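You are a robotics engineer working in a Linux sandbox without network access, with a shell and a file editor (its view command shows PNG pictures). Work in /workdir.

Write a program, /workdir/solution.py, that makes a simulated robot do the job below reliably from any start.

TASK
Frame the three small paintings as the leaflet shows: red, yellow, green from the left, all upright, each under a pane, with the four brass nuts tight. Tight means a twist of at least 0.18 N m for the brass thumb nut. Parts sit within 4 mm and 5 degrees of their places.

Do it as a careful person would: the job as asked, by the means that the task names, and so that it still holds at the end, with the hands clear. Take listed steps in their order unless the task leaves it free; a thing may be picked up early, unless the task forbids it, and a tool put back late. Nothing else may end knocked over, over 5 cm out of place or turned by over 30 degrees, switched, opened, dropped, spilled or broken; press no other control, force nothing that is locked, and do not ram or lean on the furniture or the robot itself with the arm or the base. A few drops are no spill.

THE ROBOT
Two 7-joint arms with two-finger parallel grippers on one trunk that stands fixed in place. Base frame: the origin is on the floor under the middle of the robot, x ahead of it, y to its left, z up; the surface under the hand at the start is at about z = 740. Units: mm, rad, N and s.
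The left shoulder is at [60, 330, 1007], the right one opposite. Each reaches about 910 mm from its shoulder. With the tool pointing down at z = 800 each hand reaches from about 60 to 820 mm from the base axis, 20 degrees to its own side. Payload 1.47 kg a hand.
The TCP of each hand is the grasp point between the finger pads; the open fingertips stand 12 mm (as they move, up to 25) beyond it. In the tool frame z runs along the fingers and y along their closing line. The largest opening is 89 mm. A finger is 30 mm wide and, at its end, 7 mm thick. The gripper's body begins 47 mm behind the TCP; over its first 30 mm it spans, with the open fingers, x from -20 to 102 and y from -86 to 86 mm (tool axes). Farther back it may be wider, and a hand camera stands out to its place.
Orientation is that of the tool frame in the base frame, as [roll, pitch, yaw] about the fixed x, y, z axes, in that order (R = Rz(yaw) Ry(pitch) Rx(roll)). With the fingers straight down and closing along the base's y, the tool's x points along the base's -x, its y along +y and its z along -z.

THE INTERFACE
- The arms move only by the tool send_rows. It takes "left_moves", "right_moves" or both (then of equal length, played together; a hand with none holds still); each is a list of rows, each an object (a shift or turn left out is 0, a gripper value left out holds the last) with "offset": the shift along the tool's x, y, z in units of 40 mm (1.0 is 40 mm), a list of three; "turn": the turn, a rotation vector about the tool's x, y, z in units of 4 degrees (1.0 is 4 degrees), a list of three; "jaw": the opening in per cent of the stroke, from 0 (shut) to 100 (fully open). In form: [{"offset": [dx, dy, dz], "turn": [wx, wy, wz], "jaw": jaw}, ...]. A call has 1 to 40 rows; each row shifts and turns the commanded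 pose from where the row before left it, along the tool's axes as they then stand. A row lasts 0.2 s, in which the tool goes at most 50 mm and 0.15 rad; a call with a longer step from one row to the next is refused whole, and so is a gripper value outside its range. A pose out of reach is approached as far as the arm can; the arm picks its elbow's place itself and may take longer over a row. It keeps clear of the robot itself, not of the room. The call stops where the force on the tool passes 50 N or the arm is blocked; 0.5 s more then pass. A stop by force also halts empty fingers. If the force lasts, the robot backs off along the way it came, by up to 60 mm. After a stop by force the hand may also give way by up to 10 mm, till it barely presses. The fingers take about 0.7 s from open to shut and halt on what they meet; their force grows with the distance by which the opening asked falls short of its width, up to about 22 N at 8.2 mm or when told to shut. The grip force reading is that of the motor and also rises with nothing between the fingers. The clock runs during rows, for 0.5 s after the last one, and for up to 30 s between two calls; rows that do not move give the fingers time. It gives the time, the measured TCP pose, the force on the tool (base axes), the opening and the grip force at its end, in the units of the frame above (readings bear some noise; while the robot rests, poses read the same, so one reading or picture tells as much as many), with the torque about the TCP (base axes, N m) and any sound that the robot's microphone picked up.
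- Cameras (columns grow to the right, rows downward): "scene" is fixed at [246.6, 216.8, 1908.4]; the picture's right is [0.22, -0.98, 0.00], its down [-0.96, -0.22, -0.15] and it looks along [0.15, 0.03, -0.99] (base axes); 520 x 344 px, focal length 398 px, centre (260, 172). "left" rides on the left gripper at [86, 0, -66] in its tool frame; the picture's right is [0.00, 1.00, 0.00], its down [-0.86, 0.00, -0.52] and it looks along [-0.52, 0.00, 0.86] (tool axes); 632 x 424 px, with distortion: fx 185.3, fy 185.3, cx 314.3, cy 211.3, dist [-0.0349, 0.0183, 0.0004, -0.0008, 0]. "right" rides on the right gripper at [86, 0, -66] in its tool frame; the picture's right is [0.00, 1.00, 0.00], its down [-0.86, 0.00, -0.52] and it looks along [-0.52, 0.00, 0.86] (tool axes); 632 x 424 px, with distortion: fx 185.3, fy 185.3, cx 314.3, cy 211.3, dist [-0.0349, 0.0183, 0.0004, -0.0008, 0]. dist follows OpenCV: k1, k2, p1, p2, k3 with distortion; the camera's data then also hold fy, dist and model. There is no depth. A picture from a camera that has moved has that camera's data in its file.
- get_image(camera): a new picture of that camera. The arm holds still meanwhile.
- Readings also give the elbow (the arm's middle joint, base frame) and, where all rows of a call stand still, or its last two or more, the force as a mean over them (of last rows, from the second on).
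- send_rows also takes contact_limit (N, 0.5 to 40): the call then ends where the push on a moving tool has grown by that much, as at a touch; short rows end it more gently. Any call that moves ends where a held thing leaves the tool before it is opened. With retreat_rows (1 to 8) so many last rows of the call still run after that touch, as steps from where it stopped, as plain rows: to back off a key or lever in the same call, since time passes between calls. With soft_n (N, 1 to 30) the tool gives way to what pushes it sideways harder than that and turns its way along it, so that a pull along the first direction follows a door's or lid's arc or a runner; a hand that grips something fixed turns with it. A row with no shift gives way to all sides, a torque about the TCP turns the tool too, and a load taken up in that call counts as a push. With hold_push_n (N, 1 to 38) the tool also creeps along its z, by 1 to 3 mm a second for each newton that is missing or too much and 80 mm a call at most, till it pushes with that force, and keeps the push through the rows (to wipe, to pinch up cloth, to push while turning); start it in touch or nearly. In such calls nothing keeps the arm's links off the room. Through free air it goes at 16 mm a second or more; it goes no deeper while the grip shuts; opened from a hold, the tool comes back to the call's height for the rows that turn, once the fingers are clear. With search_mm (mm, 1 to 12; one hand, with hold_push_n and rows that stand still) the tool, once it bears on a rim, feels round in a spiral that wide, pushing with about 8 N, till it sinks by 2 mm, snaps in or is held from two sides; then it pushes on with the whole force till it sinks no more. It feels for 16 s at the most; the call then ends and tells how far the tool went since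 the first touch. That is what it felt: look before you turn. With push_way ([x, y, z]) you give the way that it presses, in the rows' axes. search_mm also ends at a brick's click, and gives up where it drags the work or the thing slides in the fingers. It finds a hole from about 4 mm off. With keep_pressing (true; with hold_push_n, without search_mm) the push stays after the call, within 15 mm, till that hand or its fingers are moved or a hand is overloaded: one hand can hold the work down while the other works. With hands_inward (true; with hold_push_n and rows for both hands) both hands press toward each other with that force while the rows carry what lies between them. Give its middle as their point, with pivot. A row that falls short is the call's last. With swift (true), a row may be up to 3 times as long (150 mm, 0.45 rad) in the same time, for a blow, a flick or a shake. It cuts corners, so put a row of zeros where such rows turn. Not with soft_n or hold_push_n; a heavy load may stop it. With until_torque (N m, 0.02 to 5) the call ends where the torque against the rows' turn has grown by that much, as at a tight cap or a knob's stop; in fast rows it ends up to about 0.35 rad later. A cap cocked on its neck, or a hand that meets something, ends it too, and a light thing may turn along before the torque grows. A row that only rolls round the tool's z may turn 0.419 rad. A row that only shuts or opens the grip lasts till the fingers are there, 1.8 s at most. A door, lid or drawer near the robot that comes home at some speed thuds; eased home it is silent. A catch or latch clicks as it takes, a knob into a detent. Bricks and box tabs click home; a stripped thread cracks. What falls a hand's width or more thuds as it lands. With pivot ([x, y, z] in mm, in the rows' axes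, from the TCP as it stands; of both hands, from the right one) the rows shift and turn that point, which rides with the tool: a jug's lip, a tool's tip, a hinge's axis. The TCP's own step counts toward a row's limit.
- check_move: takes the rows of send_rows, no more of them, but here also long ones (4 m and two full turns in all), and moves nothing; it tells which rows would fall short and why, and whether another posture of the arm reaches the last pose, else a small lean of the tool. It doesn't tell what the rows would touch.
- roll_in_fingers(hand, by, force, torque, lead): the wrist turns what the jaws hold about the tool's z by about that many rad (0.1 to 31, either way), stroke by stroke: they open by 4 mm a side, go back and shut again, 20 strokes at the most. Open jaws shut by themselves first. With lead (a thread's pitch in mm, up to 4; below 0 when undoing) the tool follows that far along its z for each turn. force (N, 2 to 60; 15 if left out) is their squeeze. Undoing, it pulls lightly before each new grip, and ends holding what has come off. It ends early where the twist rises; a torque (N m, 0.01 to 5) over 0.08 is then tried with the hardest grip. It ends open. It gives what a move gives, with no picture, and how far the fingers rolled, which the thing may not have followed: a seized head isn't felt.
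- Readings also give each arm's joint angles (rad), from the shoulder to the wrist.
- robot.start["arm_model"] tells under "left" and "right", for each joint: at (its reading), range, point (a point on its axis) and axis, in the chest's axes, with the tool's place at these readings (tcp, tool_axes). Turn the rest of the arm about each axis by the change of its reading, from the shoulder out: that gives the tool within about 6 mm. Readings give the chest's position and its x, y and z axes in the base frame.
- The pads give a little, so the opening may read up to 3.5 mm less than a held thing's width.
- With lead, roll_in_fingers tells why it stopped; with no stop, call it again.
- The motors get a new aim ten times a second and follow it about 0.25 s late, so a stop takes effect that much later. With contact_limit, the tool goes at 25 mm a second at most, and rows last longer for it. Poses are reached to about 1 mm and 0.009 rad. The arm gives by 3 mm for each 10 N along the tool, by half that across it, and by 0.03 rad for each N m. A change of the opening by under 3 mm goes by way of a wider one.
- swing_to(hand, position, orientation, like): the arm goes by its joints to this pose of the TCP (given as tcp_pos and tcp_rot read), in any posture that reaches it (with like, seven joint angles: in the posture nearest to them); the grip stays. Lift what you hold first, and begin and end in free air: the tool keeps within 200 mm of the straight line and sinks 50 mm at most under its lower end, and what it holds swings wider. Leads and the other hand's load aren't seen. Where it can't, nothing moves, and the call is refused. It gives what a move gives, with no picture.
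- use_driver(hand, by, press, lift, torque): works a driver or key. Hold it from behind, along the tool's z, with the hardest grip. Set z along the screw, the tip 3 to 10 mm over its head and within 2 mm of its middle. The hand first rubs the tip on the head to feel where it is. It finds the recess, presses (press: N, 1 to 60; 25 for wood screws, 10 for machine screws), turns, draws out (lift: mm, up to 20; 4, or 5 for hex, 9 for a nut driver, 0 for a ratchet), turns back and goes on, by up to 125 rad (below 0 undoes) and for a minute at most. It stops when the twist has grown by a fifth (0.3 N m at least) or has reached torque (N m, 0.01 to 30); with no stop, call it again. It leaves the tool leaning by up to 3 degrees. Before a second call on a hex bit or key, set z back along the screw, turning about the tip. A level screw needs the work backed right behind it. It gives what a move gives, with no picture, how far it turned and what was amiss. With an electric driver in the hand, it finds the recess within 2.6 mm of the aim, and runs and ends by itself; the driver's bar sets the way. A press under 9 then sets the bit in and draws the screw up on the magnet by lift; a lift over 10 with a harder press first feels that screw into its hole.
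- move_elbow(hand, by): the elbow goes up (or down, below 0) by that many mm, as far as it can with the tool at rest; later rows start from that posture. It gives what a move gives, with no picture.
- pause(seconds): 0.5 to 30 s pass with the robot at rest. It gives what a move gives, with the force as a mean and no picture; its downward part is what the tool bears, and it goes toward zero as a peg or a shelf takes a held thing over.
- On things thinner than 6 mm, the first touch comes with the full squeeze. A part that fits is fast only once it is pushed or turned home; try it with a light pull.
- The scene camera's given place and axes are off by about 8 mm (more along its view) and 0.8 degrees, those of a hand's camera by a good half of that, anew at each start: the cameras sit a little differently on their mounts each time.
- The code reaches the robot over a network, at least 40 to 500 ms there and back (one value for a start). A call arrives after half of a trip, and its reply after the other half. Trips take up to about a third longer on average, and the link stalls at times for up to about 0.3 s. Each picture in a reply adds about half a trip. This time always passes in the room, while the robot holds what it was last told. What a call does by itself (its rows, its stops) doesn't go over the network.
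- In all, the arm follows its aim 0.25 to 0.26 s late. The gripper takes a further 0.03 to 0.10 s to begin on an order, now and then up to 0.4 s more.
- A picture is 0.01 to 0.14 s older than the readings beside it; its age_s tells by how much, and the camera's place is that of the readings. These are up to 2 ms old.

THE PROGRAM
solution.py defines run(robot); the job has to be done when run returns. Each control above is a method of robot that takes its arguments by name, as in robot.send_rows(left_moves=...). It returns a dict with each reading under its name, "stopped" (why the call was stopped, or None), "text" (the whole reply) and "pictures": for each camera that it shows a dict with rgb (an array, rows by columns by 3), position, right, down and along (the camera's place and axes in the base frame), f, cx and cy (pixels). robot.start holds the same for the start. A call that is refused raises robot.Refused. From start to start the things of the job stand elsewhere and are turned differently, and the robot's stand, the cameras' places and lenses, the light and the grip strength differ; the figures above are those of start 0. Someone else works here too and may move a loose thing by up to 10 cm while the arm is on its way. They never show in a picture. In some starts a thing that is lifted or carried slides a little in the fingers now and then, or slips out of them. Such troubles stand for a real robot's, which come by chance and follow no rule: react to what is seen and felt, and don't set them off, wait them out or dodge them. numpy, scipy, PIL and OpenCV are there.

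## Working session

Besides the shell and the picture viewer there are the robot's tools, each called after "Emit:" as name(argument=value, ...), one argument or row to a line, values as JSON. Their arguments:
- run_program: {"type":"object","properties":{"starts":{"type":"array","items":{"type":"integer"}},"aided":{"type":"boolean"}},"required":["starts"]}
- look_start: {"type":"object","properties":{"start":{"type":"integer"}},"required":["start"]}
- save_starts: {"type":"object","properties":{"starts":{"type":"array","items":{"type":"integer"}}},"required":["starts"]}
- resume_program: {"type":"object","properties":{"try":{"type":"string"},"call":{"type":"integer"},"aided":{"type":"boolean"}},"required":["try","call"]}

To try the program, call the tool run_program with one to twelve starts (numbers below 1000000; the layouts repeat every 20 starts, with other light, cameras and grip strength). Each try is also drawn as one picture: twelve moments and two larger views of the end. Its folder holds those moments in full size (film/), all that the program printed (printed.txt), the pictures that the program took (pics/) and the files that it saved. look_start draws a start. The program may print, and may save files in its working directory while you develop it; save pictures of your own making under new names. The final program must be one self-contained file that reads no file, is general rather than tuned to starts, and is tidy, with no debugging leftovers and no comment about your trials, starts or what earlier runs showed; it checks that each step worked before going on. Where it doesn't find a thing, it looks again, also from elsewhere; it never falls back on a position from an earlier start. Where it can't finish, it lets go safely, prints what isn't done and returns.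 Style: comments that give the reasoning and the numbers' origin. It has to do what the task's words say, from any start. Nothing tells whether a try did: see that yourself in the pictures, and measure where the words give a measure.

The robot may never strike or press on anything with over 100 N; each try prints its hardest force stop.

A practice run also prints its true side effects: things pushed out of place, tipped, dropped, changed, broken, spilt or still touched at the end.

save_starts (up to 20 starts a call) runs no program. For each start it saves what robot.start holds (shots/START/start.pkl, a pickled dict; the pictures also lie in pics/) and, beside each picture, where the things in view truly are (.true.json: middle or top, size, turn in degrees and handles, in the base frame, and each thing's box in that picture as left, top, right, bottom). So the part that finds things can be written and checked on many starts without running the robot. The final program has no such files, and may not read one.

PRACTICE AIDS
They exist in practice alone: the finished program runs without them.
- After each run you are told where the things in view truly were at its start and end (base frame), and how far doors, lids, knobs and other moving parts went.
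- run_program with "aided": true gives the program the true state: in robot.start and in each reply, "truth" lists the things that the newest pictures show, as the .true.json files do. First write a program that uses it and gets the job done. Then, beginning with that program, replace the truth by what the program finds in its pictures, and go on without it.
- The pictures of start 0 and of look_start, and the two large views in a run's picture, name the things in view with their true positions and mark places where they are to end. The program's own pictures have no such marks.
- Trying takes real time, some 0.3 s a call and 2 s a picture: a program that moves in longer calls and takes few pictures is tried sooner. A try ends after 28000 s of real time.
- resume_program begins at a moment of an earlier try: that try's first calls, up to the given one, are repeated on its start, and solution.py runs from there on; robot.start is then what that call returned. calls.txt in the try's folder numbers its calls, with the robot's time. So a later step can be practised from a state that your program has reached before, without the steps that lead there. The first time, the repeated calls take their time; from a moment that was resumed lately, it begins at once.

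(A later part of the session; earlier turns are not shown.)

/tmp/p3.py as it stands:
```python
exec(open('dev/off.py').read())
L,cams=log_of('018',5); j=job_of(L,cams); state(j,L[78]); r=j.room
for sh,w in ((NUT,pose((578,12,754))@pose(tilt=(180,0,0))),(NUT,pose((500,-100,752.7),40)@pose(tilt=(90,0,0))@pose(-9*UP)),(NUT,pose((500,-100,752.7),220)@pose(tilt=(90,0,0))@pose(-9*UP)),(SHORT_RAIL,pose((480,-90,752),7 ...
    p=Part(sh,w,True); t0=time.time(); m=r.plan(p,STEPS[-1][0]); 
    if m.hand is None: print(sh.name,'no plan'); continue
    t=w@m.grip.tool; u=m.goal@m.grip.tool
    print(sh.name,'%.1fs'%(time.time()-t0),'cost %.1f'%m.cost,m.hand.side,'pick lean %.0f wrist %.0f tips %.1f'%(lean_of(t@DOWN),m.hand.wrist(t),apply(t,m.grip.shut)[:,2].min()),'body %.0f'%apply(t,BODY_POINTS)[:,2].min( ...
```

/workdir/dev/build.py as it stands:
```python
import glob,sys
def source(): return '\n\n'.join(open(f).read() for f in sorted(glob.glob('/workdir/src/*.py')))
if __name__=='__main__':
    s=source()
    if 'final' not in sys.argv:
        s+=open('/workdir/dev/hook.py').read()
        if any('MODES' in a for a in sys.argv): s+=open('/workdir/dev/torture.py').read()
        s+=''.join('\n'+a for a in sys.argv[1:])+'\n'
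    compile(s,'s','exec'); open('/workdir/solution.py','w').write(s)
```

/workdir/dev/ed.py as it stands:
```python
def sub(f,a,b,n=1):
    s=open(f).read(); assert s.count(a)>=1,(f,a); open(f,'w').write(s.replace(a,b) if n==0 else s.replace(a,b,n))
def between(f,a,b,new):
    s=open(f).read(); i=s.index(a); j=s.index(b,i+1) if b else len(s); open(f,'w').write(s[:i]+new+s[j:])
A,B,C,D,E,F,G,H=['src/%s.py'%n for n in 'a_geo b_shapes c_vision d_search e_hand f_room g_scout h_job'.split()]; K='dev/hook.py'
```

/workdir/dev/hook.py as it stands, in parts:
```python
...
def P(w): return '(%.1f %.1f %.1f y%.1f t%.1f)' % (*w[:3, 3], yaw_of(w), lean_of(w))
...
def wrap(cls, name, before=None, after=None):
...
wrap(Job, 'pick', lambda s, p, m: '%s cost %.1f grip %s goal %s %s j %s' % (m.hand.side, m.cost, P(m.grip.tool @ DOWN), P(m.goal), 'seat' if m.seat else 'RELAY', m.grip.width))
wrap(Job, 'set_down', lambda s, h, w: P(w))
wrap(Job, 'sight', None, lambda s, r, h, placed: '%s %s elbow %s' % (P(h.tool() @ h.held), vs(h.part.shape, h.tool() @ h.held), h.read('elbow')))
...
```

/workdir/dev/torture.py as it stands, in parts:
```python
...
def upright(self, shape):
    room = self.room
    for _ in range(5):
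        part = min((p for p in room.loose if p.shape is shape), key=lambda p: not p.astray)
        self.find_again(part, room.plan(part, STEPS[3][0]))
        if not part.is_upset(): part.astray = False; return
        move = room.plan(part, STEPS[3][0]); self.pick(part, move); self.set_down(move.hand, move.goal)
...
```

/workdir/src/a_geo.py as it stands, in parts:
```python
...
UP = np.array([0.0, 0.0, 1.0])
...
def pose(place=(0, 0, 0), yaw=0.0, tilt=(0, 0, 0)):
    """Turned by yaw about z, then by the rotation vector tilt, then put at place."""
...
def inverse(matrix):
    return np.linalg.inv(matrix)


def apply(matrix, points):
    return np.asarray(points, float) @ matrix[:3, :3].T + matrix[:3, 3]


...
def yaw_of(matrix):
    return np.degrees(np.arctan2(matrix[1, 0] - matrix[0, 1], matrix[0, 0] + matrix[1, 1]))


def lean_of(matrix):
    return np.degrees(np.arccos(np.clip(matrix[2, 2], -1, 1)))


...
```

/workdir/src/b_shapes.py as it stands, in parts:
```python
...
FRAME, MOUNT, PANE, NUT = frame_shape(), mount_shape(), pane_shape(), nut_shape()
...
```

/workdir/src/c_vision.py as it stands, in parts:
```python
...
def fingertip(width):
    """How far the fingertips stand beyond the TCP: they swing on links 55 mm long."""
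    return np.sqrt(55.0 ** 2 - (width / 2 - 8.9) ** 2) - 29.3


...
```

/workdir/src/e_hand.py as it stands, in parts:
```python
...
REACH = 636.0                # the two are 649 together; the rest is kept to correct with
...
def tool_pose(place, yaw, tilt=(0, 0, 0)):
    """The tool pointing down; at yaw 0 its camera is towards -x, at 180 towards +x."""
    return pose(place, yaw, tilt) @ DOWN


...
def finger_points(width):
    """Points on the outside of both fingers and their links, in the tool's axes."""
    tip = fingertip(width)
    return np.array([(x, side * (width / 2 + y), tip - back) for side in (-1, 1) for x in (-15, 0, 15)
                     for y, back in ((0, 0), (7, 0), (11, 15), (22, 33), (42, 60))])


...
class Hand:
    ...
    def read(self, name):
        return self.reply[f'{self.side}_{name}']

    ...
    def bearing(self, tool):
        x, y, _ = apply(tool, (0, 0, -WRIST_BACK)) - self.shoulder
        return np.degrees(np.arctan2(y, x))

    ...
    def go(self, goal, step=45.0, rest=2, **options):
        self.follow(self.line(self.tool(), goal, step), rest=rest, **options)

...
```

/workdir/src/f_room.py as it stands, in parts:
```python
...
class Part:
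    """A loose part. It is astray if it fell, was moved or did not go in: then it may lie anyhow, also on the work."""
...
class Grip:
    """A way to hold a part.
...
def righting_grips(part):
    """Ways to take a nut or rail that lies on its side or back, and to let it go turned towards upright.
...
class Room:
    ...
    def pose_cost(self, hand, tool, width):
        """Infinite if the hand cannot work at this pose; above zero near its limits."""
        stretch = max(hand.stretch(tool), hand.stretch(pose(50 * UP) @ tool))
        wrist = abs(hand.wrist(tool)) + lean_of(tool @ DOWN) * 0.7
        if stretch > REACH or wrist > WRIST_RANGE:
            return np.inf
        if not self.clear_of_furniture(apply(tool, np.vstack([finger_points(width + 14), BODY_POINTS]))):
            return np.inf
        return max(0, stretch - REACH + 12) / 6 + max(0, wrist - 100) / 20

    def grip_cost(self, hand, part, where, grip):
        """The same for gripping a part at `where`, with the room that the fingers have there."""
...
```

```bash
cd /workdir && cat > /tmp/e8.py <<'EOF'
exec(open('dev/ed.py').read())
sub(F,'''        return max(0, stretch - REACH + 12) / 6 + max(0, wrist - 100) / 20''','''        # A lean across the arm's plane twists the forearm.
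        across = np.degrees(np.arcsin(abs((pose(yaw=-hand.bearing(tool)) @ tool)[1, 2])))
        return max(0, stretch - REACH + 12) / 6 + max(0, wrist - 100) / 20 + max(0, across - 20) / 2''')
sub(K,"wrap(Job, 'set_down', lambda s, h, w: P(w))","wrap(Job, 'set_down', lambda s, h, w: P(w), lambda s, r, h, w: h.read('joint angles') if lean_of(w) > 10 else None)")
EOF
python /tmp/e8.py; cat >> /tmp/p3.py <<'EOF'
p=Part(NUT,pose((578,12,754))@pose(tilt=(180,0,0)),True); print(r.frame[:3,3],yaw_of(r.frame),[(q.shape.name,q.pose[:3,3].round()) for q in r.loose])
for h in j.hands: print([round(r.grip_cost(h,p,p.pose,g),1) for g in righting_grips(p)])
EOF
python /tmp/p3.py | cut -c1-260
```

```text
nut 0.7s cost 52.2 left pick lean 25 wrist -79 tips 740.5 body 769 | release [436.  32. 768.] [ 0.66 -0.38 -0.64] lean 50 wrist 14 part lean 105 tips 740.0 body 795 bearing -44
nut 0.5s cost 0.1 right pick lean 22 wrist -68 tips 744.0 body 778 | release [439.  10. 769.] [ 0.62  0.36 -0.69] lean 46 wrist -18 part lean 22 tips 740.0 body 802 bearing 48
nut 0.6s cost 0.0 left pick lean 40 wrist -8 tips 743.5 body 816 | release [480.  -7. 769.] [-0.    0.37 -0.93] lean 22 wrist -44 part lean 28 tips 740.0 body 774 bearing -46
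short rail 0.5s cost 1.8 left pick lean 0 wrist -67 tips 753.5 body 826 | release [442. -18. 774.] [ 0.    0.67 -0.74] lean 42 wrist 53 part lean 48 tips 745.3 body 793 bearing -53
long rail 0.5s cost 1.0 right pick lean 0 wrist -29 tips 753.5 body 826 | release [ 798. -318.  774.] [ 0.67 -0.   -0.74] lean 42 wrist -91 part lean 48 tips 745.3 body 793 bearing 1
[560.63 123.46 740.15] -31.08687231386544 [('nut', array([644.,   4., 790.])), ('nut', array([ 508., -228.,  743.]))]
[np.float64(102.2), inf, inf, np.float64(75.3), np.float64(52.2), np.float64(78.4), inf, inf, inf, np.float64(100.1), np.float64(55.4), np.float64(97.0)]
[inf, np.float64(100.8), np.float64(103.1), np.float64(78.2), inf, inf, inf, np.float64(103.8), np.float64(102.8), np.float64(97.1), inf, inf]
```

```bash
cd /workdir && cat > /tmp/e9.py <<'EOF'
exec(open('dev/ed.py').read())
between(F,'def righting_grips(part):','class Move:','''def righting_grips(part):
    """Ways to take a nut or rail that lies on its side or back, and to let it go turned towards upright.

    Over the table the tool can lean 25 degrees with its camera down, 50 with it up, and 42 sideways.
    That rights a part from its side, and brings a nut from its back onto its side.
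    """
    shape, on_back = part.shape, lean_of(part.pose) > 135
    upper_side = np.degrees(np.arctan2(part.pose[2, 1], part.pose[2, 0]))
    # Each way is: the tool's yaw, lean and offset along its x, the width held, and the turn before letting go.
    if shape is NUT:
        # It is held near the fingers' lower corner, which then stays clear of the ground. Where
        # there is no room to lean, it is first carried into the open as it lies.
        ways = [(0, -25, 9, 26, 75)] if on_back else [(0, -22, 9, 26, 68), (180, 40, -9, 26, 62)]
        ways += [(yaw, 0, x, 14 if yaw % 180 else 26, 0) for yaw in range(0, 360, 360 if on_back else 90) for x in (-9, 9)]
        sides, past, depth = (range(0, 360, 15), 3.5, 15) if on_back else ([upper_side], 7, 19)
    else:
        ways = [(yaw, 0, x, 14, 42) for yaw in (-90, 90) for x in (0, -20, 20)]
        sides, past, depth = [90 * np.sign(upper_side)], shape.depth - 12, shape.depth
    grips = []
    for side, (yaw, lean, x, width, turn) in itertools.product(sides, ways):
        # These axes have z upwards as the part lies, and y along the line that it is to be turned about.
        lying = pose((7 + (shape is NUT)) * UP, side) @ pose(tilt=(0, 180 if on_back else 90, 0))
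        tool = lying @ pose(yaw=yaw) @ pose(tilt=(0, lean, 0)) @ tool_pose((x, 0, fingertip(width) - past), 0)
        laid = pose(yaw=side) @ pose(tilt=(0, turn, 0)) @ inverse(lying)
        lowest = apply(laid, np.vstack([shape.hull, apply(tool, finger_points(width))]))[:, 2].min()
        grips.append(Grip(tool, width, depth, 0 if turn else 12, laid=pose(-lowest * UP) @ laid))
    return grips


''')
EOF
python /tmp/e9.py; python /tmp/p3.py | cut -c1-260 | head -5; python dev/build.py "MODES=['nuts','nuts','plates']; LIMIT=1100"
```

```text
nut 1.0s cost 25.7 right pick lean 0 wrist 27 tips 742.5 body 815 | release [484.   0. 768.] [ 0.  0. -1.] lean 0 wrist 82 part lean 180 tips 742.5 body 815 bearing 38
nut 0.8s cost 0.2 right pick lean 22 wrist -68 tips 744.0 body 778 | release [439.  10. 769.] [ 0.62  0.36 -0.69] lean 46 wrist -18 part lean 22 tips 740.0 body 802 bearing 48
nut 0.8s cost 0.0 left pick lean 40 wrist -8 tips 743.5 body 816 | release [480.  -7. 769.] [-0.    0.37 -0.93] lean 22 wrist -44 part lean 28 tips 740.0 body 774 bearing -46
short rail 0.5s cost 1.8 left pick lean 0 wrist -67 tips 753.5 body 826 | release [442. -18. 774.] [ 0.    0.67 -0.74] lean 42 wrist 53 part lean 48 tips 745.3 body 793 bearing -53
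long rail 0.5s cost 1.0 right pick lean 0 wrist -29 tips 753.5 body 826 | release [ 798. -318.  774.] [ 0.67 -0.   -0.74] lean 42 wrist -91 part lean 48 tips 745.3 body 793 bearing 1
```

Emit:
run_program(
  starts=[2,5,6,8,9,13,14,15,0,4,7,12],
  aided=true,
)

```text
start 2: the program ran to its end; ended at 1060 s after 424 calls; force stops 0; side effects: none; picture: runs/019_start2/film.png
truly, at the start (base frame, mm): frame back middle [447.0, 140.0, 765.0], turned 159.0 degrees; red painting middle [485.0, -175.0, 757.0], turned -90.0 degrees; acrylic pane middle [590.0, -88.0, 756.0], turned -90.0 degrees; yellow painting middle [485.0, -262.0, 757.0], turned -90.0 degrees; acrylic pane middle [590.0, -175.0, 756.0], turned -90.0 degrees; green painting middle [485.0, -88.0, 757.0], turned -90.0 degrees; acrylic pane middle [590.0, -262.0, 756.0], turned -90.0 degrees; window mount middle [489.0, 395.0, 756.0], turned 5.0 degrees; short frame rail middle [407.0, -120.0, 757.0], turned -90.0 degrees; long frame rail middle [443.0, 522.0, 761.0], turned -170.0 degrees; short frame rail middle [333.0, -82.0, 757.0], turned -92.0 degrees; long frame rail middle [499.0, 617.0, 753.0], turned -9.0 degrees; brass thumb nut middle [407.0, -230.0, 753.0], turned 90.0 degrees; brass thumb nut middle [376.0, -386.0, 747.0], turned -159.0 degrees; brass thumb nut middle [334.0, -211.0, 753.0], turned 2.0 degrees; brass thumb nut middle [308.0, -350.0, 747.0], turned -108.0 degrees
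truly, at the end (base frame, mm): frame back middle [446.0, 140.0, 765.0], turned 158.0 degrees; red painting middle [485.0, -175.0, 757.0], turned -90.0 degrees; acrylic pane middle [590.0, -88.0, 756.0], turned -90.0 degrees; yellow painting middle [485.0, -262.0, 757.0], turned -90.0 degrees; acrylic pane middle [590.0, -175.0, 756.0], turned -90.0 degrees; green painting middle [485.0, -88.0, 757.0], turned -90.0 degrees; acrylic pane middle [590.0, -262.0, 756.0], turned -90.0 degrees; window mount middle [489.0, 395.0, 756.0], turned 5.0 degrees; short frame rail middle [407.0, -120.0, 757.0], turned -90.0 degrees; long frame rail middle [443.0, 522.0, 761.0], turned -170.0 degrees; short frame rail middle [432.0, -1.0, 747.0], turned -6.0 degrees; long frame rail middle [499.0, 617.0, 753.0], turned -9.0 degrees; brass thumb nut middle [300.0, 133.0, 795.0], turned 141.0 degrees; brass thumb nut middle [376.0, -386.0, 747.0], turned -159.0 degrees; brass thumb nut middle [344.0, 244.0, 795.0], turned 179.0 degrees; brass thumb nut middle [548.0, 35.0, 795.0], turned 11.0 degrees
MODE nuts
Trying again: the fingers got no hold on the nut.
Trying again: the fingers got no hold on the nut.
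Trying again: the fingers got no hold on the nut.
Trying again: the left hand met something on its way.
Trying again: the nut slipped out of the left hand.
Trying again: the left hand met something on its way.
Trying again: the left hand met something on its way.
Trying again: the short rail slipped out of the left hand.
The three paintings are framed and the four nuts are tight.
1059.5 END real 1696 s

start 5: the program ran to its end; ended at 689 s after 284 calls; force stops 0; side effects: none; picture: runs/019_start5/film.png
truly, at the start (base frame, mm): frame back middle [561.0, 125.0, 765.0], turned -32.0 degrees; red painting middle [585.0, -175.0, 757.0], turned -90.0 degrees; acrylic pane middle [690.0, -88.0, 756.0], turned -90.0 degrees; yellow painting middle [585.0, -262.0, 757.0], turned -90.0 degrees; acrylic pane middle [690.0, -175.0, 756.0], turned -90.0 degrees; green painting middle [585.0, -88.0, 757.0], turned -90.0 degrees; acrylic pane middle [690.0, -262.0, 756.0], turned -90.0 degrees; window mount middle [574.0, 399.0, 756.0], turned -3.0 degrees; short frame rail middle [507.0, -120.0, 757.0], turned -90.0 degrees; long frame rail middle [579.0, 506.0, 761.0], turned -3.0 degrees; short frame rail middle [455.0, -120.0, 757.0], turned -90.0 degrees; long frame rail middle [577.0, 600.0, 756.0], turned 162.0 degrees; brass thumb nut middle [507.0, -230.0, 753.0], turned 90.0 degrees; brass thumb nut middle [490.0, -367.0, 747.0], turned -99.0 degrees; brass thumb nut middle [455.0, -230.0, 753.0], turned 90.0 degrees; brass thumb nut middle [390.0, -316.0, 747.0], turned 90.0 degrees
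truly, at the end (base frame, mm): frame back middle [562.0, 125.0, 765.0], turned -32.0 degrees; red painting middle [585.0, -175.0, 757.0], turned -90.0 degrees; acrylic pane middle [690.0, -88.0, 756.0], turned -90.0 degrees; yellow painting middle [585.0, -262.0, 757.0], turned -90.0 degrees; acrylic pane middle [690.0, -175.0, 756.0], turned -90.0 degrees; green painting middle [585.0, -88.0, 757.0], turned -90.0 degrees; acrylic pane middle [690.0, -262.0, 756.0], turned -90.0 degrees; window mount middle [574.0, 399.0, 756.0], turned -3.0 degrees; short frame rail middle [507.0, -121.0, 757.0], turned -90.0 degrees; long frame rail middle [579.0, 506.0, 761.0], turned -3.0 degrees; short frame rail middle [610.0, 239.0, 747.0], turned -27.0 degrees; long frame rail middle [577.0, 600.0, 756.0], turned 162.0 degrees; brass thumb nut middle [643.0, 4.0, 794.0], turned 111.0 degrees; brass thumb nut middle [480.0, 246.0, 795.0], turned -55.0 degrees; brass thumb nut middle [417.0, 144.0, 794.0], turned 124.0 degrees; brass thumb nut middle [432.0, 19.0, 747.0], turned 136.0 degrees
MODE nuts
Trying again: the nut slipped out of the right hand.
Trying again: the nut slipped out of the right hand.
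Trying again: the right hand fell short of where it was sent.
The three paintings are framed and the four nuts are tight.
 688.8 END real 1230 s

start 6: the program ran to its end; ended at 929 s after 315 calls; force stops 0; side effects: none; picture: runs/019_start6/film.png
truly, at the start (base frame, mm): frame back middle [546.0, 94.0, 765.0], turned 176.0 degrees; red painting middle [585.0, -175.0, 757.0], turned -90.0 degrees; acrylic pane middle [690.0, -88.0, 756.0], turned -90.0 degrees; yellow painting middle [585.0, -262.0, 757.0], turned -90.0 degrees; acrylic pane middle [690.0, -175.0, 756.0], turned -90.0 degrees; green painting middle [585.0, -88.0, 757.0], turned -90.0 degrees; acrylic pane middle [690.0, -262.0, 756.0], turned -90.0 degrees; window mount middle [568.0, 399.0, 756.0], turned 3.0 degrees; short frame rail middle [455.0, -130.0, 757.0], turned -76.0 degrees; long frame rail middle [567.0, 652.0, 747.0], turned 22.0 degrees; short frame rail middle [538.0, -365.0, 752.0], turned 136.0 degrees; long frame rail middle [649.0, 543.0, 760.0], turned 1.0 degrees; brass thumb nut middle [507.0, -230.0, 753.0], turned 90.0 degrees; brass thumb nut middle [507.0, -282.0, 753.0], turned 90.0 degrees; brass thumb nut middle [455.0, -230.0, 753.0], turned 90.0 degrees; brass thumb nut middle [455.0, -282.0, 753.0], turned 90.0 degrees
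truly, at the end (base frame, mm): frame back middle [545.0, 94.0, 765.0], turned 176.0 degrees; red painting middle [585.0, -175.0, 757.0], turned -90.0 degrees; acrylic pane middle [690.0, -88.0, 756.0], turned -90.0 degrees; yellow painting middle [585.0, -262.0, 757.0], turned -90.0 degrees; acrylic pane middle [690.0, -175.0, 756.0], turned -90.0 degrees; green painting middle [585.0, -88.0, 757.0], turned -90.0 degrees; acrylic pane middle [690.0, -262.0, 756.0], turned -90.0 degrees; window mount middle [568.0, 399.0, 756.0], turned 3.0 degrees; short frame rail middle [466.0, 233.0, 747.0], turned 1.0 degrees; long frame rail middle [567.0, 652.0, 747.0], turned 22.0 degrees; short frame rail middle [538.0, -365.0, 752.0], turned 136.0 degrees; long frame rail middle [649.0, 543.0, 760.0], turned 1.0 degrees; brass thumb nut middle [416.0, 162.0, 794.0], turned 50.0 degrees; brass thumb nut middle [507.0, -282.0, 753.0], turned 90.0 degrees; brass thumb nut middle [409.0, 42.0, 794.0], turned -162.0 degrees; brass thumb nut middle [455.0, -282.0, 753.0], turned 90.0 degrees
MODE nuts
Trying again: the left hand met something on its way.
Trying again: no hand can bring the nut to its place.
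Trying again: no hand can bring the nut to its place.
Trying again: no hand can bring the nut to its place.
Trying again: no hand can bring the nut to its place.
Trying again: no hand can bring the nut to its place.
Trying again: no hand can bring the nut to its place.
Trying again: no hand can bring the nut to its place.
Stopped: no hand can bring the nut to its place. Not done: red painting, yellow painting, green painting, pane, pane, pane, window mount, short rail, short rail, long rail, long rail, nut, nut, nut, nut.
 929.2 END real 1543 s

start 8: the program ran to its end; ended at 618 s after 271 calls; force stops 0; side effects: none; picture: runs/019_start8/film.png
truly, at the start (base frame, mm): frame back middle [533.0, 194.0, 765.0], turned 14.0 degrees; red painting middle [521.0, -88.0, 757.0], turned -88.0 degrees; acrylic pane middle [622.0, 3.0, 756.0], turned -88.0 degrees; yellow painting middle [525.0, -175.0, 757.0], turned -88.0 degrees; acrylic pane middle [626.0, -84.0, 756.0], turned -88.0 degrees; green painting middle [517.0, -1.0, 757.0], turned -88.0 degrees; acrylic pane middle [630.0, -171.0, 756.0], turned -88.0 degrees; window mount middle [531.0, 449.0, 756.0], turned -2.0 degrees; short frame rail middle [417.0, -13.0, 757.0], turned -64.0 degrees; long frame rail middle [535.0, 555.0, 761.0], turned -2.0 degrees; short frame rail middle [337.0, -59.0, 747.0], turned -90.0 degrees; long frame rail middle [496.0, 695.0, 747.0], turned -165.0 degrees; brass thumb nut middle [445.0, -147.0, 753.0], turned 92.0 degrees; brass thumb nut middle [494.0, -284.0, 747.0], turned -43.0 degrees; brass thumb nut middle [400.0, -162.0, 753.0], turned -153.0 degrees; brass thumb nut middle [440.0, -358.0, 747.0], turned -62.0 degrees
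truly, at the end (base frame, mm): frame back middle [533.0, 195.0, 765.0], turned 15.0 degrees; red painting middle [521.0, -88.0, 757.0], turned -88.0 degrees; acrylic pane middle [622.0, 3.0, 756.0], turned -88.0 degrees; yellow painting middle [525.0, -175.0, 757.0], turned -88.0 degrees; acrylic pane middle [626.0, -84.0, 756.0], turned -88.0 degrees; green painting middle [517.0, -1.0, 757.0], turned -88.0 degrees; acrylic pane middle [630.0, -171.0, 756.0], turned -88.0 degrees; window mount middle [531.0, 449.0, 756.0], turned -2.0 degrees; short frame rail middle [414.0, -11.0, 757.0], turned -65.0 degrees; long frame rail middle [535.0, 555.0, 761.0], turned -2.0 degrees; short frame rail middle [337.0, -59.0, 747.0], turned -90.0 degrees; long frame rail middle [496.0, 695.0, 747.0], turned -165.0 degrees; brass thumb nut middle [647.0, 287.0, 795.0], turned -148.0 degrees; brass thumb nut middle [494.0, -284.0, 747.0], turned -43.0 degrees; brass thumb nut middle [677.0, 171.0, 794.0], turned 141.0 degrees; brass thumb nut middle [389.0, 220.0, 794.0], turned 21.0 degrees
MODE nuts
Trying again: the left hand met something on its way.
The three paintings are framed and the four nuts are tight.
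 618.3 END real 1099 s

start 9: the program ran to its end; ended at 622 s after 296 calls; force stops 0; side effects: none; picture: runs/019_start9/film.png
truly, at the start (base frame, mm): frame back middle [541.0, 183.0, 765.0], turned -91.0 degrees; red painting middle [485.0, -125.0, 757.0], turned -90.0 degrees; acrylic pane middle [590.0, -38.0, 756.0], turned -90.0 degrees; yellow painting middle [485.0, -212.0, 757.0], turned -90.0 degrees; acrylic pane middle [590.0, -125.0, 756.0], turned -90.0 degrees; green painting middle [485.0, -38.0, 757.0], turned -90.0 degrees; acrylic pane middle [590.0, -212.0, 756.0], turned -90.0 degrees; window mount middle [483.0, 452.0, 756.0], turned -1.0 degrees; short frame rail middle [407.0, -70.0, 757.0], turned -90.0 degrees; long frame rail middle [484.0, 559.0, 761.0], turned -1.0 degrees; short frame rail middle [326.0, 115.0, 747.0], turned 72.0 degrees; long frame rail middle [448.0, 671.0, 754.0], turned 27.0 degrees; brass thumb nut middle [370.0, -189.0, 753.0], turned -13.0 degrees; brass thumb nut middle [407.0, -252.0, 753.0], turned -61.0 degrees; brass thumb nut middle [309.0, -184.0, 750.0], turned -162.0 degrees; brass thumb nut middle [307.0, -306.0, 747.0], turned -142.0 degrees
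truly, at the end (base frame, mm): frame back middle [540.0, 184.0, 765.0], turned -92.0 degrees; red painting middle [485.0, -125.0, 757.0], turned -90.0 degrees; acrylic pane middle [590.0, -38.0, 756.0], turned -90.0 degrees; yellow painting middle [485.0, -212.0, 757.0], turned -90.0 degrees; acrylic pane middle [590.0, -125.0, 756.0], turned -90.0 degrees; green painting middle [485.0, -38.0, 757.0], turned -90.0 degrees; acrylic pane middle [590.0, -212.0, 756.0], turned -90.0 degrees; window mount middle [483.0, 452.0, 756.0], turned -1.0 degrees; short frame rail middle [407.0, 101.0, 747.0], turned -88.0 degrees; long frame rail middle [484.0, 559.0, 761.0], turned -1.0 degrees; short frame rail middle [326.0, 115.0, 747.0], turned 72.0 degrees; long frame rail middle [448.0, 671.0, 754.0], turned 27.0 degrees; brass thumb nut middle [604.0, 315.0, 795.0], turned 151.0 degrees; brass thumb nut middle [484.0, 319.0, 794.0], turned 92.0 degrees; brass thumb nut middle [309.0, -184.0, 750.0], turned -162.0 degrees; brass thumb nut middle [477.0, 53.0, 794.0], turned -54.0 degrees
MODE nuts
Trying again: the left hand met something on its way.
Trying again: the left hand met something on its way.
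The three paintings are framed and the four nuts are tight.
 622.1 END real 1112 s

start 13: the program ran to its end; ended at 772 s after 294 calls; force stops 0; side effects: none; picture: runs/019_start13/film.png
truly, at the start (base frame, mm): frame back middle [626.0, 187.0, 765.0], turned -91.0 degrees; red painting middle [585.0, -125.0, 757.0], turned -90.0 degrees; acrylic pane middle [690.0, -38.0, 756.0], turned -90.0 degrees; yellow painting middle [585.0, -212.0, 757.0], turned -90.0 degrees; acrylic pane middle [690.0, -125.0, 756.0], turned -90.0 degrees; green painting middle [585.0, -38.0, 757.0], turned -90.0 degrees; acrylic pane middle [690.0, -212.0, 756.0], turned -90.0 degrees; window mount middle [580.0, 455.0, 756.0], turned 3.0 degrees; short frame rail middle [466.0, -54.0, 757.0], turned -80.0 degrees; long frame rail middle [575.0, 561.0, 761.0], turned 3.0 degrees; short frame rail middle [479.0, 123.0, 747.0], turned 102.0 degrees; long frame rail middle [540.0, 696.0, 748.0], turned -16.0 degrees; brass thumb nut middle [507.0, -180.0, 753.0], turned 90.0 degrees; brass thumb nut middle [500.0, -319.0, 747.0], turned 91.0 degrees; brass thumb nut middle [393.0, -199.0, 747.0], turned 73.0 degrees; brass thumb nut middle [421.0, -275.0, 750.0], turned 69.0 degrees
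truly, at the end (base frame, mm): frame back middle [626.0, 187.0, 765.0], turned -91.0 degrees; red painting middle [585.0, -125.0, 757.0], turned -90.0 degrees; acrylic pane middle [690.0, -38.0, 756.0], turned -90.0 degrees; yellow painting middle [585.0, -212.0, 757.0], turned -90.0 degrees; acrylic pane middle [690.0, -125.0, 756.0], turned -90.0 degrees; green painting middle [585.0, -38.0, 757.0], turned -90.0 degrees; acrylic pane middle [690.0, -212.0, 756.0], turned -90.0 degrees; window mount middle [580.0, 455.0, 756.0], turned 3.0 degrees; short frame rail middle [416.0, 102.0, 747.0], turned -90.0 degrees; long frame rail middle [575.0, 561.0, 761.0], turned 3.0 degrees; short frame rail middle [478.0, 127.0, 747.0], turned 101.0 degrees; long frame rail middle [540.0, 696.0, 748.0], turned -16.0 degrees; brass thumb nut middle [688.0, 319.0, 794.0], turned -60.0 degrees; brass thumb nut middle [500.0, -319.0, 747.0], turned 91.0 degrees; brass thumb nut middle [568.0, 321.0, 794.0], turned -39.0 degrees; brass thumb nut middle [563.0, 55.0, 794.0], turned -128.0 degrees
MODE nuts
The three paintings are framed and the four nuts are tight.
 771.8 END real 1361 s

start 14: the program ran to its end; ended at 611 s after 252 calls; force stops 0; side effects: none; picture: runs/019_start14/film.png
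truly, at the start (base frame, mm): frame back middle [539.0, 140.0, 765.0], turned 101.0 degrees; red painting middle [485.0, -175.0, 757.0], turned -90.0 degrees; acrylic pane middle [590.0, -88.0, 756.0], turned -90.0 degrees; yellow painting middle [485.0, -262.0, 757.0], turned -90.0 degrees; acrylic pane middle [590.0, -175.0, 756.0], turned -90.0 degrees; green painting middle [485.0, -88.0, 757.0], turned -90.0 degrees; acrylic pane middle [590.0, -262.0, 756.0], turned -90.0 degrees; window mount middle [492.0, 405.0, 756.0], turned 0.0 degrees; short frame rail middle [492.0, -344.0, 747.0], turned -178.0 degrees; long frame rail middle [492.0, 512.0, 761.0], turned 0.0 degrees; short frame rail middle [355.0, -120.0, 757.0], turned -90.0 degrees; long frame rail middle [555.0, 575.0, 760.0], turned -6.0 degrees; brass thumb nut middle [414.0, -195.0, 753.0], turned 5.0 degrees; brass thumb nut middle [407.0, -282.0, 753.0], turned 90.0 degrees; brass thumb nut middle [355.0, -230.0, 753.0], turned 90.0 degrees; brass thumb nut middle [357.0, -358.0, 747.0], turned -17.0 degrees
truly, at the end (base frame, mm): frame back middle [537.0, 141.0, 765.0], turned 102.0 degrees; red painting middle [485.0, -175.0, 757.0], turned -90.0 degrees; acrylic pane middle [590.0, -88.0, 756.0], turned -90.0 degrees; yellow painting middle [485.0, -262.0, 757.0], turned -90.0 degrees; acrylic pane middle [590.0, -175.0, 756.0], turned -90.0 degrees; green painting middle [485.0, -88.0, 757.0], turned -90.0 degrees; acrylic pane middle [590.0, -262.0, 756.0], turned -90.0 degrees; window mount middle [492.0, 405.0, 756.0], turned 0.0 degrees; short frame rail middle [383.0, -1.0, 747.0], turned -173.0 degrees; long frame rail middle [492.0, 512.0, 761.0], turned 0.0 degrees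; short frame rail middle [355.0, -120.0, 757.0], turned -90.0 degrees; long frame rail middle [555.0, 575.0, 760.0], turned -6.0 degrees; brass thumb nut middle [452.0, 259.0, 794.0], turned 109.0 degrees; brass thumb nut middle [569.0, 283.0, 794.0], turned -4.0 degrees; brass thumb nut middle [506.0, -2.0, 795.0], turned 177.0 degrees; brass thumb nut middle [357.0, -358.0, 747.0], turned -17.0 degrees
MODE nuts
The three paintings are framed and the four nuts are tight.
 611.1 END real 1086 s

start 15: the program ran to its end; ended at 667 s after 281 calls; force stops 0; side effects: none; picture: runs/019_start15/film.png
truly, at the start (base frame, mm): frame back middle [572.0, 240.0, 765.0], turned -91.0 degrees; red painting middle [635.0, -75.0, 757.0], turned -90.0 degrees; acrylic pane middle [740.0, 12.0, 756.0], turned -90.0 degrees; yellow painting middle [635.0, -162.0, 757.0], turned -90.0 degrees; acrylic pane middle [740.0, -75.0, 756.0], turned -90.0 degrees; green painting middle [635.0, 12.0, 757.0], turned -90.0 degrees; acrylic pane middle [740.0, -162.0, 756.0], turned -90.0 degrees; window mount middle [627.0, 505.0, 756.0], turned 1.0 degrees; short frame rail middle [557.0, -20.0, 757.0], turned -90.0 degrees; long frame rail middle [625.0, 612.0, 761.0], turned 1.0 degrees; short frame rail middle [457.0, 95.0, 752.0], turned 93.0 degrees; long frame rail middle [713.0, 686.0, 759.0], turned -7.0 degrees; brass thumb nut middle [557.0, -130.0, 753.0], turned 90.0 degrees; brass thumb nut middle [596.0, -226.0, 750.0], turned -146.0 degrees; brass thumb nut middle [443.0, -90.0, 747.0], turned 77.0 degrees; brass thumb nut middle [661.0, -284.0, 747.0], turned -45.0 degrees
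truly, at the end (base frame, mm): 
MODE nuts
Trying again: the left hand fell short of where it was sent.
The three paintings are framed and the four nuts are tight.
 667.2 END real 1140 s

start 0: the program ran to its end; ended at 447 s after 270 calls; force stops 0; side effects: none; picture: runs/019_start0/film.png
truly, at the start (base frame, mm): frame back middle [494.0, 169.0, 765.0], turned -175.0 degrees; red painting middle [490.0, -120.0, 757.0], turned -91.0 degrees; acrylic pane middle [596.0, -34.0, 756.0], turned -91.0 degrees; yellow painting middle [490.0, -207.0, 757.0], turned -91.0 degrees; acrylic pane middle [595.0, -121.0, 756.0], turned -91.0 degrees; green painting middle [491.0, -33.0, 757.0], turned -91.0 degrees; acrylic pane middle [595.0, -208.0, 756.0], turned -91.0 degrees; window mount middle [484.0, 445.0, 756.0], turned 3.0 degrees; short frame rail middle [312.0, -13.0, 753.0], turned 97.0 degrees; long frame rail middle [470.0, 679.0, 747.0], turned 2.0 degrees; short frame rail middle [396.0, -289.0, 747.0], turned 2.0 degrees; long frame rail middle [415.0, 582.0, 760.0], turned 6.0 degrees; brass thumb nut middle [401.0, -145.0, 753.0], turned -78.0 degrees; brass thumb nut middle [411.0, -226.0, 753.0], turned 89.0 degrees; brass thumb nut middle [361.0, -204.0, 753.0], turned -68.0 degrees; brass thumb nut middle [293.0, -302.0, 747.0], turned 44.0 degrees
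truly, at the end (base frame, mm): frame back middle [494.0, 169.0, 765.0], turned -175.0 degrees; red painting middle [575.0, 177.0, 757.0], turned -176.0 degrees; acrylic pane middle [576.0, 176.0, 762.0], turned -175.0 degrees; yellow painting middle [494.0, 169.0, 757.0], turned -176.0 degrees; acrylic pane middle [493.0, 170.0, 762.0], turned 5.0 degrees; green painting middle [412.0, 163.0, 757.0], turned -175.0 degrees; acrylic pane middle [412.0, 163.0, 762.0], turned 5.0 degrees; window mount middle [484.0, 445.0, 756.0], turned 3.0 degrees; short frame rail middle [312.0, -13.0, 753.0], turned 97.0 degrees; long frame rail middle [470.0, 679.0, 747.0], turned 2.0 degrees; short frame rail middle [396.0, -289.0, 747.0], turned 2.0 degrees; long frame rail middle [415.0, 582.0, 760.0], turned 6.0 degrees; brass thumb nut middle [401.0, -145.0, 753.0], turned -78.0 degrees; brass thumb nut middle [411.0, -226.0, 753.0], turned 89.0 degrees; brass thumb nut middle [361.0, -204.0, 753.0], turned -68.0 degrees; brass thumb nut middle [293.0, -302.0, 747.0], turned 44.0 degrees
MODE plates
Trying again: the green painting slipped out of the left hand.
Trying again: the green painting slipped out of the left hand.
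The three paintings are framed and the four nuts are tight.
 446.7 END real 762 s

start 4: the program ran to its end; ended at 828 s after 406 calls; force stops 0; side effects: none; picture: runs/019_start4/film.png
truly, at the start (base frame, mm): frame back middle [442.0, 128.0, 765.0], turned 14.0 degrees; red painting middle [485.0, -225.0, 757.0], turned -90.0 degrees; acrylic pane middle [590.0, -138.0, 756.0], turned -90.0 degrees; yellow painting middle [485.0, -312.0, 757.0], turned -90.0 degrees; acrylic pane middle [590.0, -225.0, 756.0], turned -90.0 degrees; green painting middle [485.0, -138.0, 757.0], turned -90.0 degrees; acrylic pane middle [590.0, -312.0, 756.0], turned -90.0 degrees; window mount middle [471.0, 344.0, 756.0], turned 2.0 degrees; short frame rail middle [467.0, -36.0, 747.0], turned 158.0 degrees; long frame rail middle [412.0, 447.0, 761.0], turned 2.0 degrees; short frame rail middle [357.0, -118.0, 757.0], turned -96.0 degrees; long frame rail middle [531.0, 589.0, 747.0], turned -3.0 degrees; brass thumb nut middle [407.0, -280.0, 753.0], turned 90.0 degrees; brass thumb nut middle [533.0, -400.0, 747.0], turned 1.0 degrees; brass thumb nut middle [305.0, -312.0, 747.0], turned -40.0 degrees; brass thumb nut middle [325.0, -375.0, 750.0], turned -16.0 degrees
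truly, at the end (base frame, mm): frame back middle [442.0, 128.0, 765.0], turned 14.0 degrees; red painting middle [523.0, 148.0, 757.0], turned -165.0 degrees; acrylic pane middle [522.0, 150.0, 762.0], turned -166.0 degrees; yellow painting middle [443.0, 129.0, 757.0], turned -166.0 degrees; acrylic pane middle [442.0, 129.0, 762.0], turned 14.0 degrees; green painting middle [363.0, 109.0, 757.0], turned -165.0 degrees; acrylic pane middle [364.0, 109.0, 762.0], turned 14.0 degrees; window mount middle [471.0, 344.0, 756.0], turned 2.0 degrees; short frame rail middle [467.0, -36.0, 747.0], turned 158.0 degrees; long frame rail middle [412.0, 447.0, 761.0], turned 2.0 degrees; short frame rail middle [357.0, -118.0, 757.0], turned -96.0 degrees; long frame rail middle [531.0, 589.0, 747.0], turned -3.0 degrees; brass thumb nut middle [407.0, -280.0, 753.0], turned 90.0 degrees; brass thumb nut middle [533.0, -400.0, 747.0], turned 1.0 degrees; brass thumb nut middle [305.0, -312.0, 747.0], turned -40.0 degrees; brass thumb nut middle [325.0, -375.0, 750.0], turned -16.0 degrees
MODE plates
Trying again: the yellow painting slipped out of the right hand.
Trying again: the pane slipped out of the right hand.
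Trying again: the pane slipped out of the right hand.
Trying again: the left hand met something on its way.
Trying again: the pane slipped out of the right hand.
The three paintings are framed and the four nuts are tight.
 827.8 END real 1206 s

start 7: the program ran to its end; ended at 1100 s after 534 calls; force stops 0; side effects: none; picture: runs/019_start7/film.png
truly, at the start (base frame, mm): frame back middle [575.0, 40.0, 765.0], turned -90.0 degrees; red painting middle [536.0, -266.0, 757.0], turned -88.0 degrees; acrylic pane middle [638.0, -175.0, 756.0], turned -88.0 degrees; yellow painting middle [539.0, -353.0, 757.0], turned -88.0 degrees; acrylic pane middle [641.0, -262.0, 756.0], turned -88.0 degrees; green painting middle [533.0, -179.0, 757.0], turned -88.0 degrees; acrylic pane middle [644.0, -349.0, 756.0], turned -88.0 degrees; window mount middle [540.0, 296.0, 756.0], turned 0.0 degrees; short frame rail middle [405.0, 46.0, 747.0], turned -5.0 degrees; long frame rail middle [600.0, 437.0, 760.0], turned 12.0 degrees; short frame rail middle [354.0, -147.0, 752.0], turned -91.0 degrees; long frame rail middle [500.0, 540.0, 747.0], turned 6.0 degrees; brass thumb nut middle [460.0, -324.0, 753.0], turned 92.0 degrees; brass thumb nut middle [565.0, -473.0, 747.0], turned 86.0 degrees; brass thumb nut middle [408.0, -326.0, 753.0], turned 92.0 degrees; brass thumb nut middle [449.0, -484.0, 747.0], turned -167.0 degrees
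truly, at the end (base frame, mm): frame back middle [575.0, 40.0, 765.0], turned -90.0 degrees; red painting middle [574.0, 122.0, 757.0], turned -89.0 degrees; acrylic pane middle [638.0, -175.0, 756.0], turned -88.0 degrees; yellow painting middle [575.0, 40.0, 757.0], turned -90.0 degrees; acrylic pane middle [641.0, -262.0, 756.0], turned -88.0 degrees; green painting middle [539.0, -110.0, 765.0], turned -90.0 degrees; acrylic pane middle [644.0, -349.0, 756.0], turned -88.0 degrees; window mount middle [540.0, 296.0, 756.0], turned 0.0 degrees; short frame rail middle [405.0, 46.0, 747.0], turned -5.0 degrees; long frame rail middle [600.0, 437.0, 760.0], turned 12.0 degrees; short frame rail middle [354.0, -147.0, 752.0], turned -91.0 degrees; long frame rail middle [500.0, 540.0, 747.0], turned 6.0 degrees; brass thumb nut middle [460.0, -324.0, 753.0], turned 92.0 degrees; brass thumb nut middle [565.0, -473.0, 747.0], turned 86.0 degrees; brass thumb nut middle [408.0, -326.0, 753.0], turned 92.0 degrees; brass thumb nut middle [449.0, -484.0, 747.0], turned -167.0 degrees
MODE plates
Trying again: the red painting slipped out of the right hand.
Trying again: the yellow painting slipped out of the right hand.
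Trying again: the fingers got no hold on the yellow painting.
Trying again: the green painting slipped out of the left hand.
Trying again: no green painting is to be found.
Trying again: no green painting is to be found.
Trying again: no green painting is to be found.
       ~~~~~~~~~^^
  File "solution.py", line 2011, in _view
    if self.reply['clock'] > LIMIT or STATE['troubles'] > TROUBLES: raise KeyboardInterrupt('dev limit')
                                                                    ^^^^^^^^^^^^^^^^^^^^^^^^^^^^^^^^^^^^
KeyboardInterrupt: dev limit

1100.4 END real 1699 s

start 12: the program ran to its end; ended at 873 s after 461 calls; force stops 0; side effects: none; picture: runs/019_start12/film.png
truly, at the start (base frame, mm): frame back middle [573.0, 234.0, 765.0], turned -84.0 degrees; red painting middle [535.0, -75.0, 757.0], turned -90.0 degrees; acrylic pane middle [640.0, 12.0, 756.0], turned -90.0 degrees; yellow painting middle [535.0, -162.0, 757.0], turned -90.0 degrees; acrylic pane middle [640.0, -75.0, 756.0], turned -90.0 degrees; green painting middle [535.0, 12.0, 757.0], turned -90.0 degrees; acrylic pane middle [640.0, -162.0, 756.0], turned -90.0 degrees; window mount middle [535.0, 503.0, 756.0], turned 0.0 degrees; short frame rail middle [403.0, 220.0, 747.0], turned 139.0 degrees; long frame rail middle [551.0, 595.0, 761.0], turned 179.0 degrees; short frame rail middle [393.0, -279.0, 747.0], turned -32.0 degrees; long frame rail middle [598.0, 713.0, 747.0], turned 178.0 degrees; brass thumb nut middle [443.0, -172.0, 753.0], turned 155.0 degrees; brass thumb nut middle [511.0, -299.0, 747.0], turned -24.0 degrees; brass thumb nut middle [385.0, -148.0, 753.0], turned 178.0 degrees; brass thumb nut middle [357.0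, -192.0, 747.0], turned 175.0 degrees
truly, at the end (base frame, mm): frame back middle [573.0, 234.0, 765.0], turned -84.0 degrees; red painting middle [564.0, 315.0, 757.0], turned -84.0 degrees; acrylic pane middle [563.0, 316.0, 762.0], turned -84.0 degrees; yellow painting middle [572.0, 234.0, 757.0], turned -84.0 degrees; acrylic pane middle [573.0, 233.0, 762.0], turned -84.0 degrees; green painting middle [582.0, 152.0, 757.0], turned -83.0 degrees; acrylic pane middle [582.0, 152.0, 762.0], turned -84.0 degrees; window mount middle [535.0, 503.0, 756.0], turned 0.0 degrees; short frame rail middle [403.0, 220.0, 747.0], turned 139.0 degrees; long frame rail middle [551.0, 595.0, 761.0], turned 179.0 degrees; short frame rail middle [393.0, -279.0, 747.0], turned -32.0 degrees; long frame rail middle [598.0, 713.0, 747.0], turned 178.0 degrees; brass thumb nut middle [443.0, -172.0, 753.0], turned 155.0 degrees; brass thumb nut middle [511.0, -299.0, 747.0], turned -24.0 degrees; brass thumb nut middle [385.0, -148.0, 753.0], turned 178.0 degrees; brass thumb nut middle [357.0, -192.0, 747.0], turned 175.0 degrees
MODE plates
Trying again: the red painting slipped out of the left hand.
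Trying again: the yellow painting slipped out of the left hand.
Trying again: the green painting slipped out of the left hand.
Trying again: the pane slipped out of the left hand.
Trying again: the pane slipped out of the right hand.
Trying again: a pane was not where it had been.
Trying again: the pane slipped out of the left hand.
The three paintings are framed and the four nuts are tight.
 872.9 END real 1352 s
```

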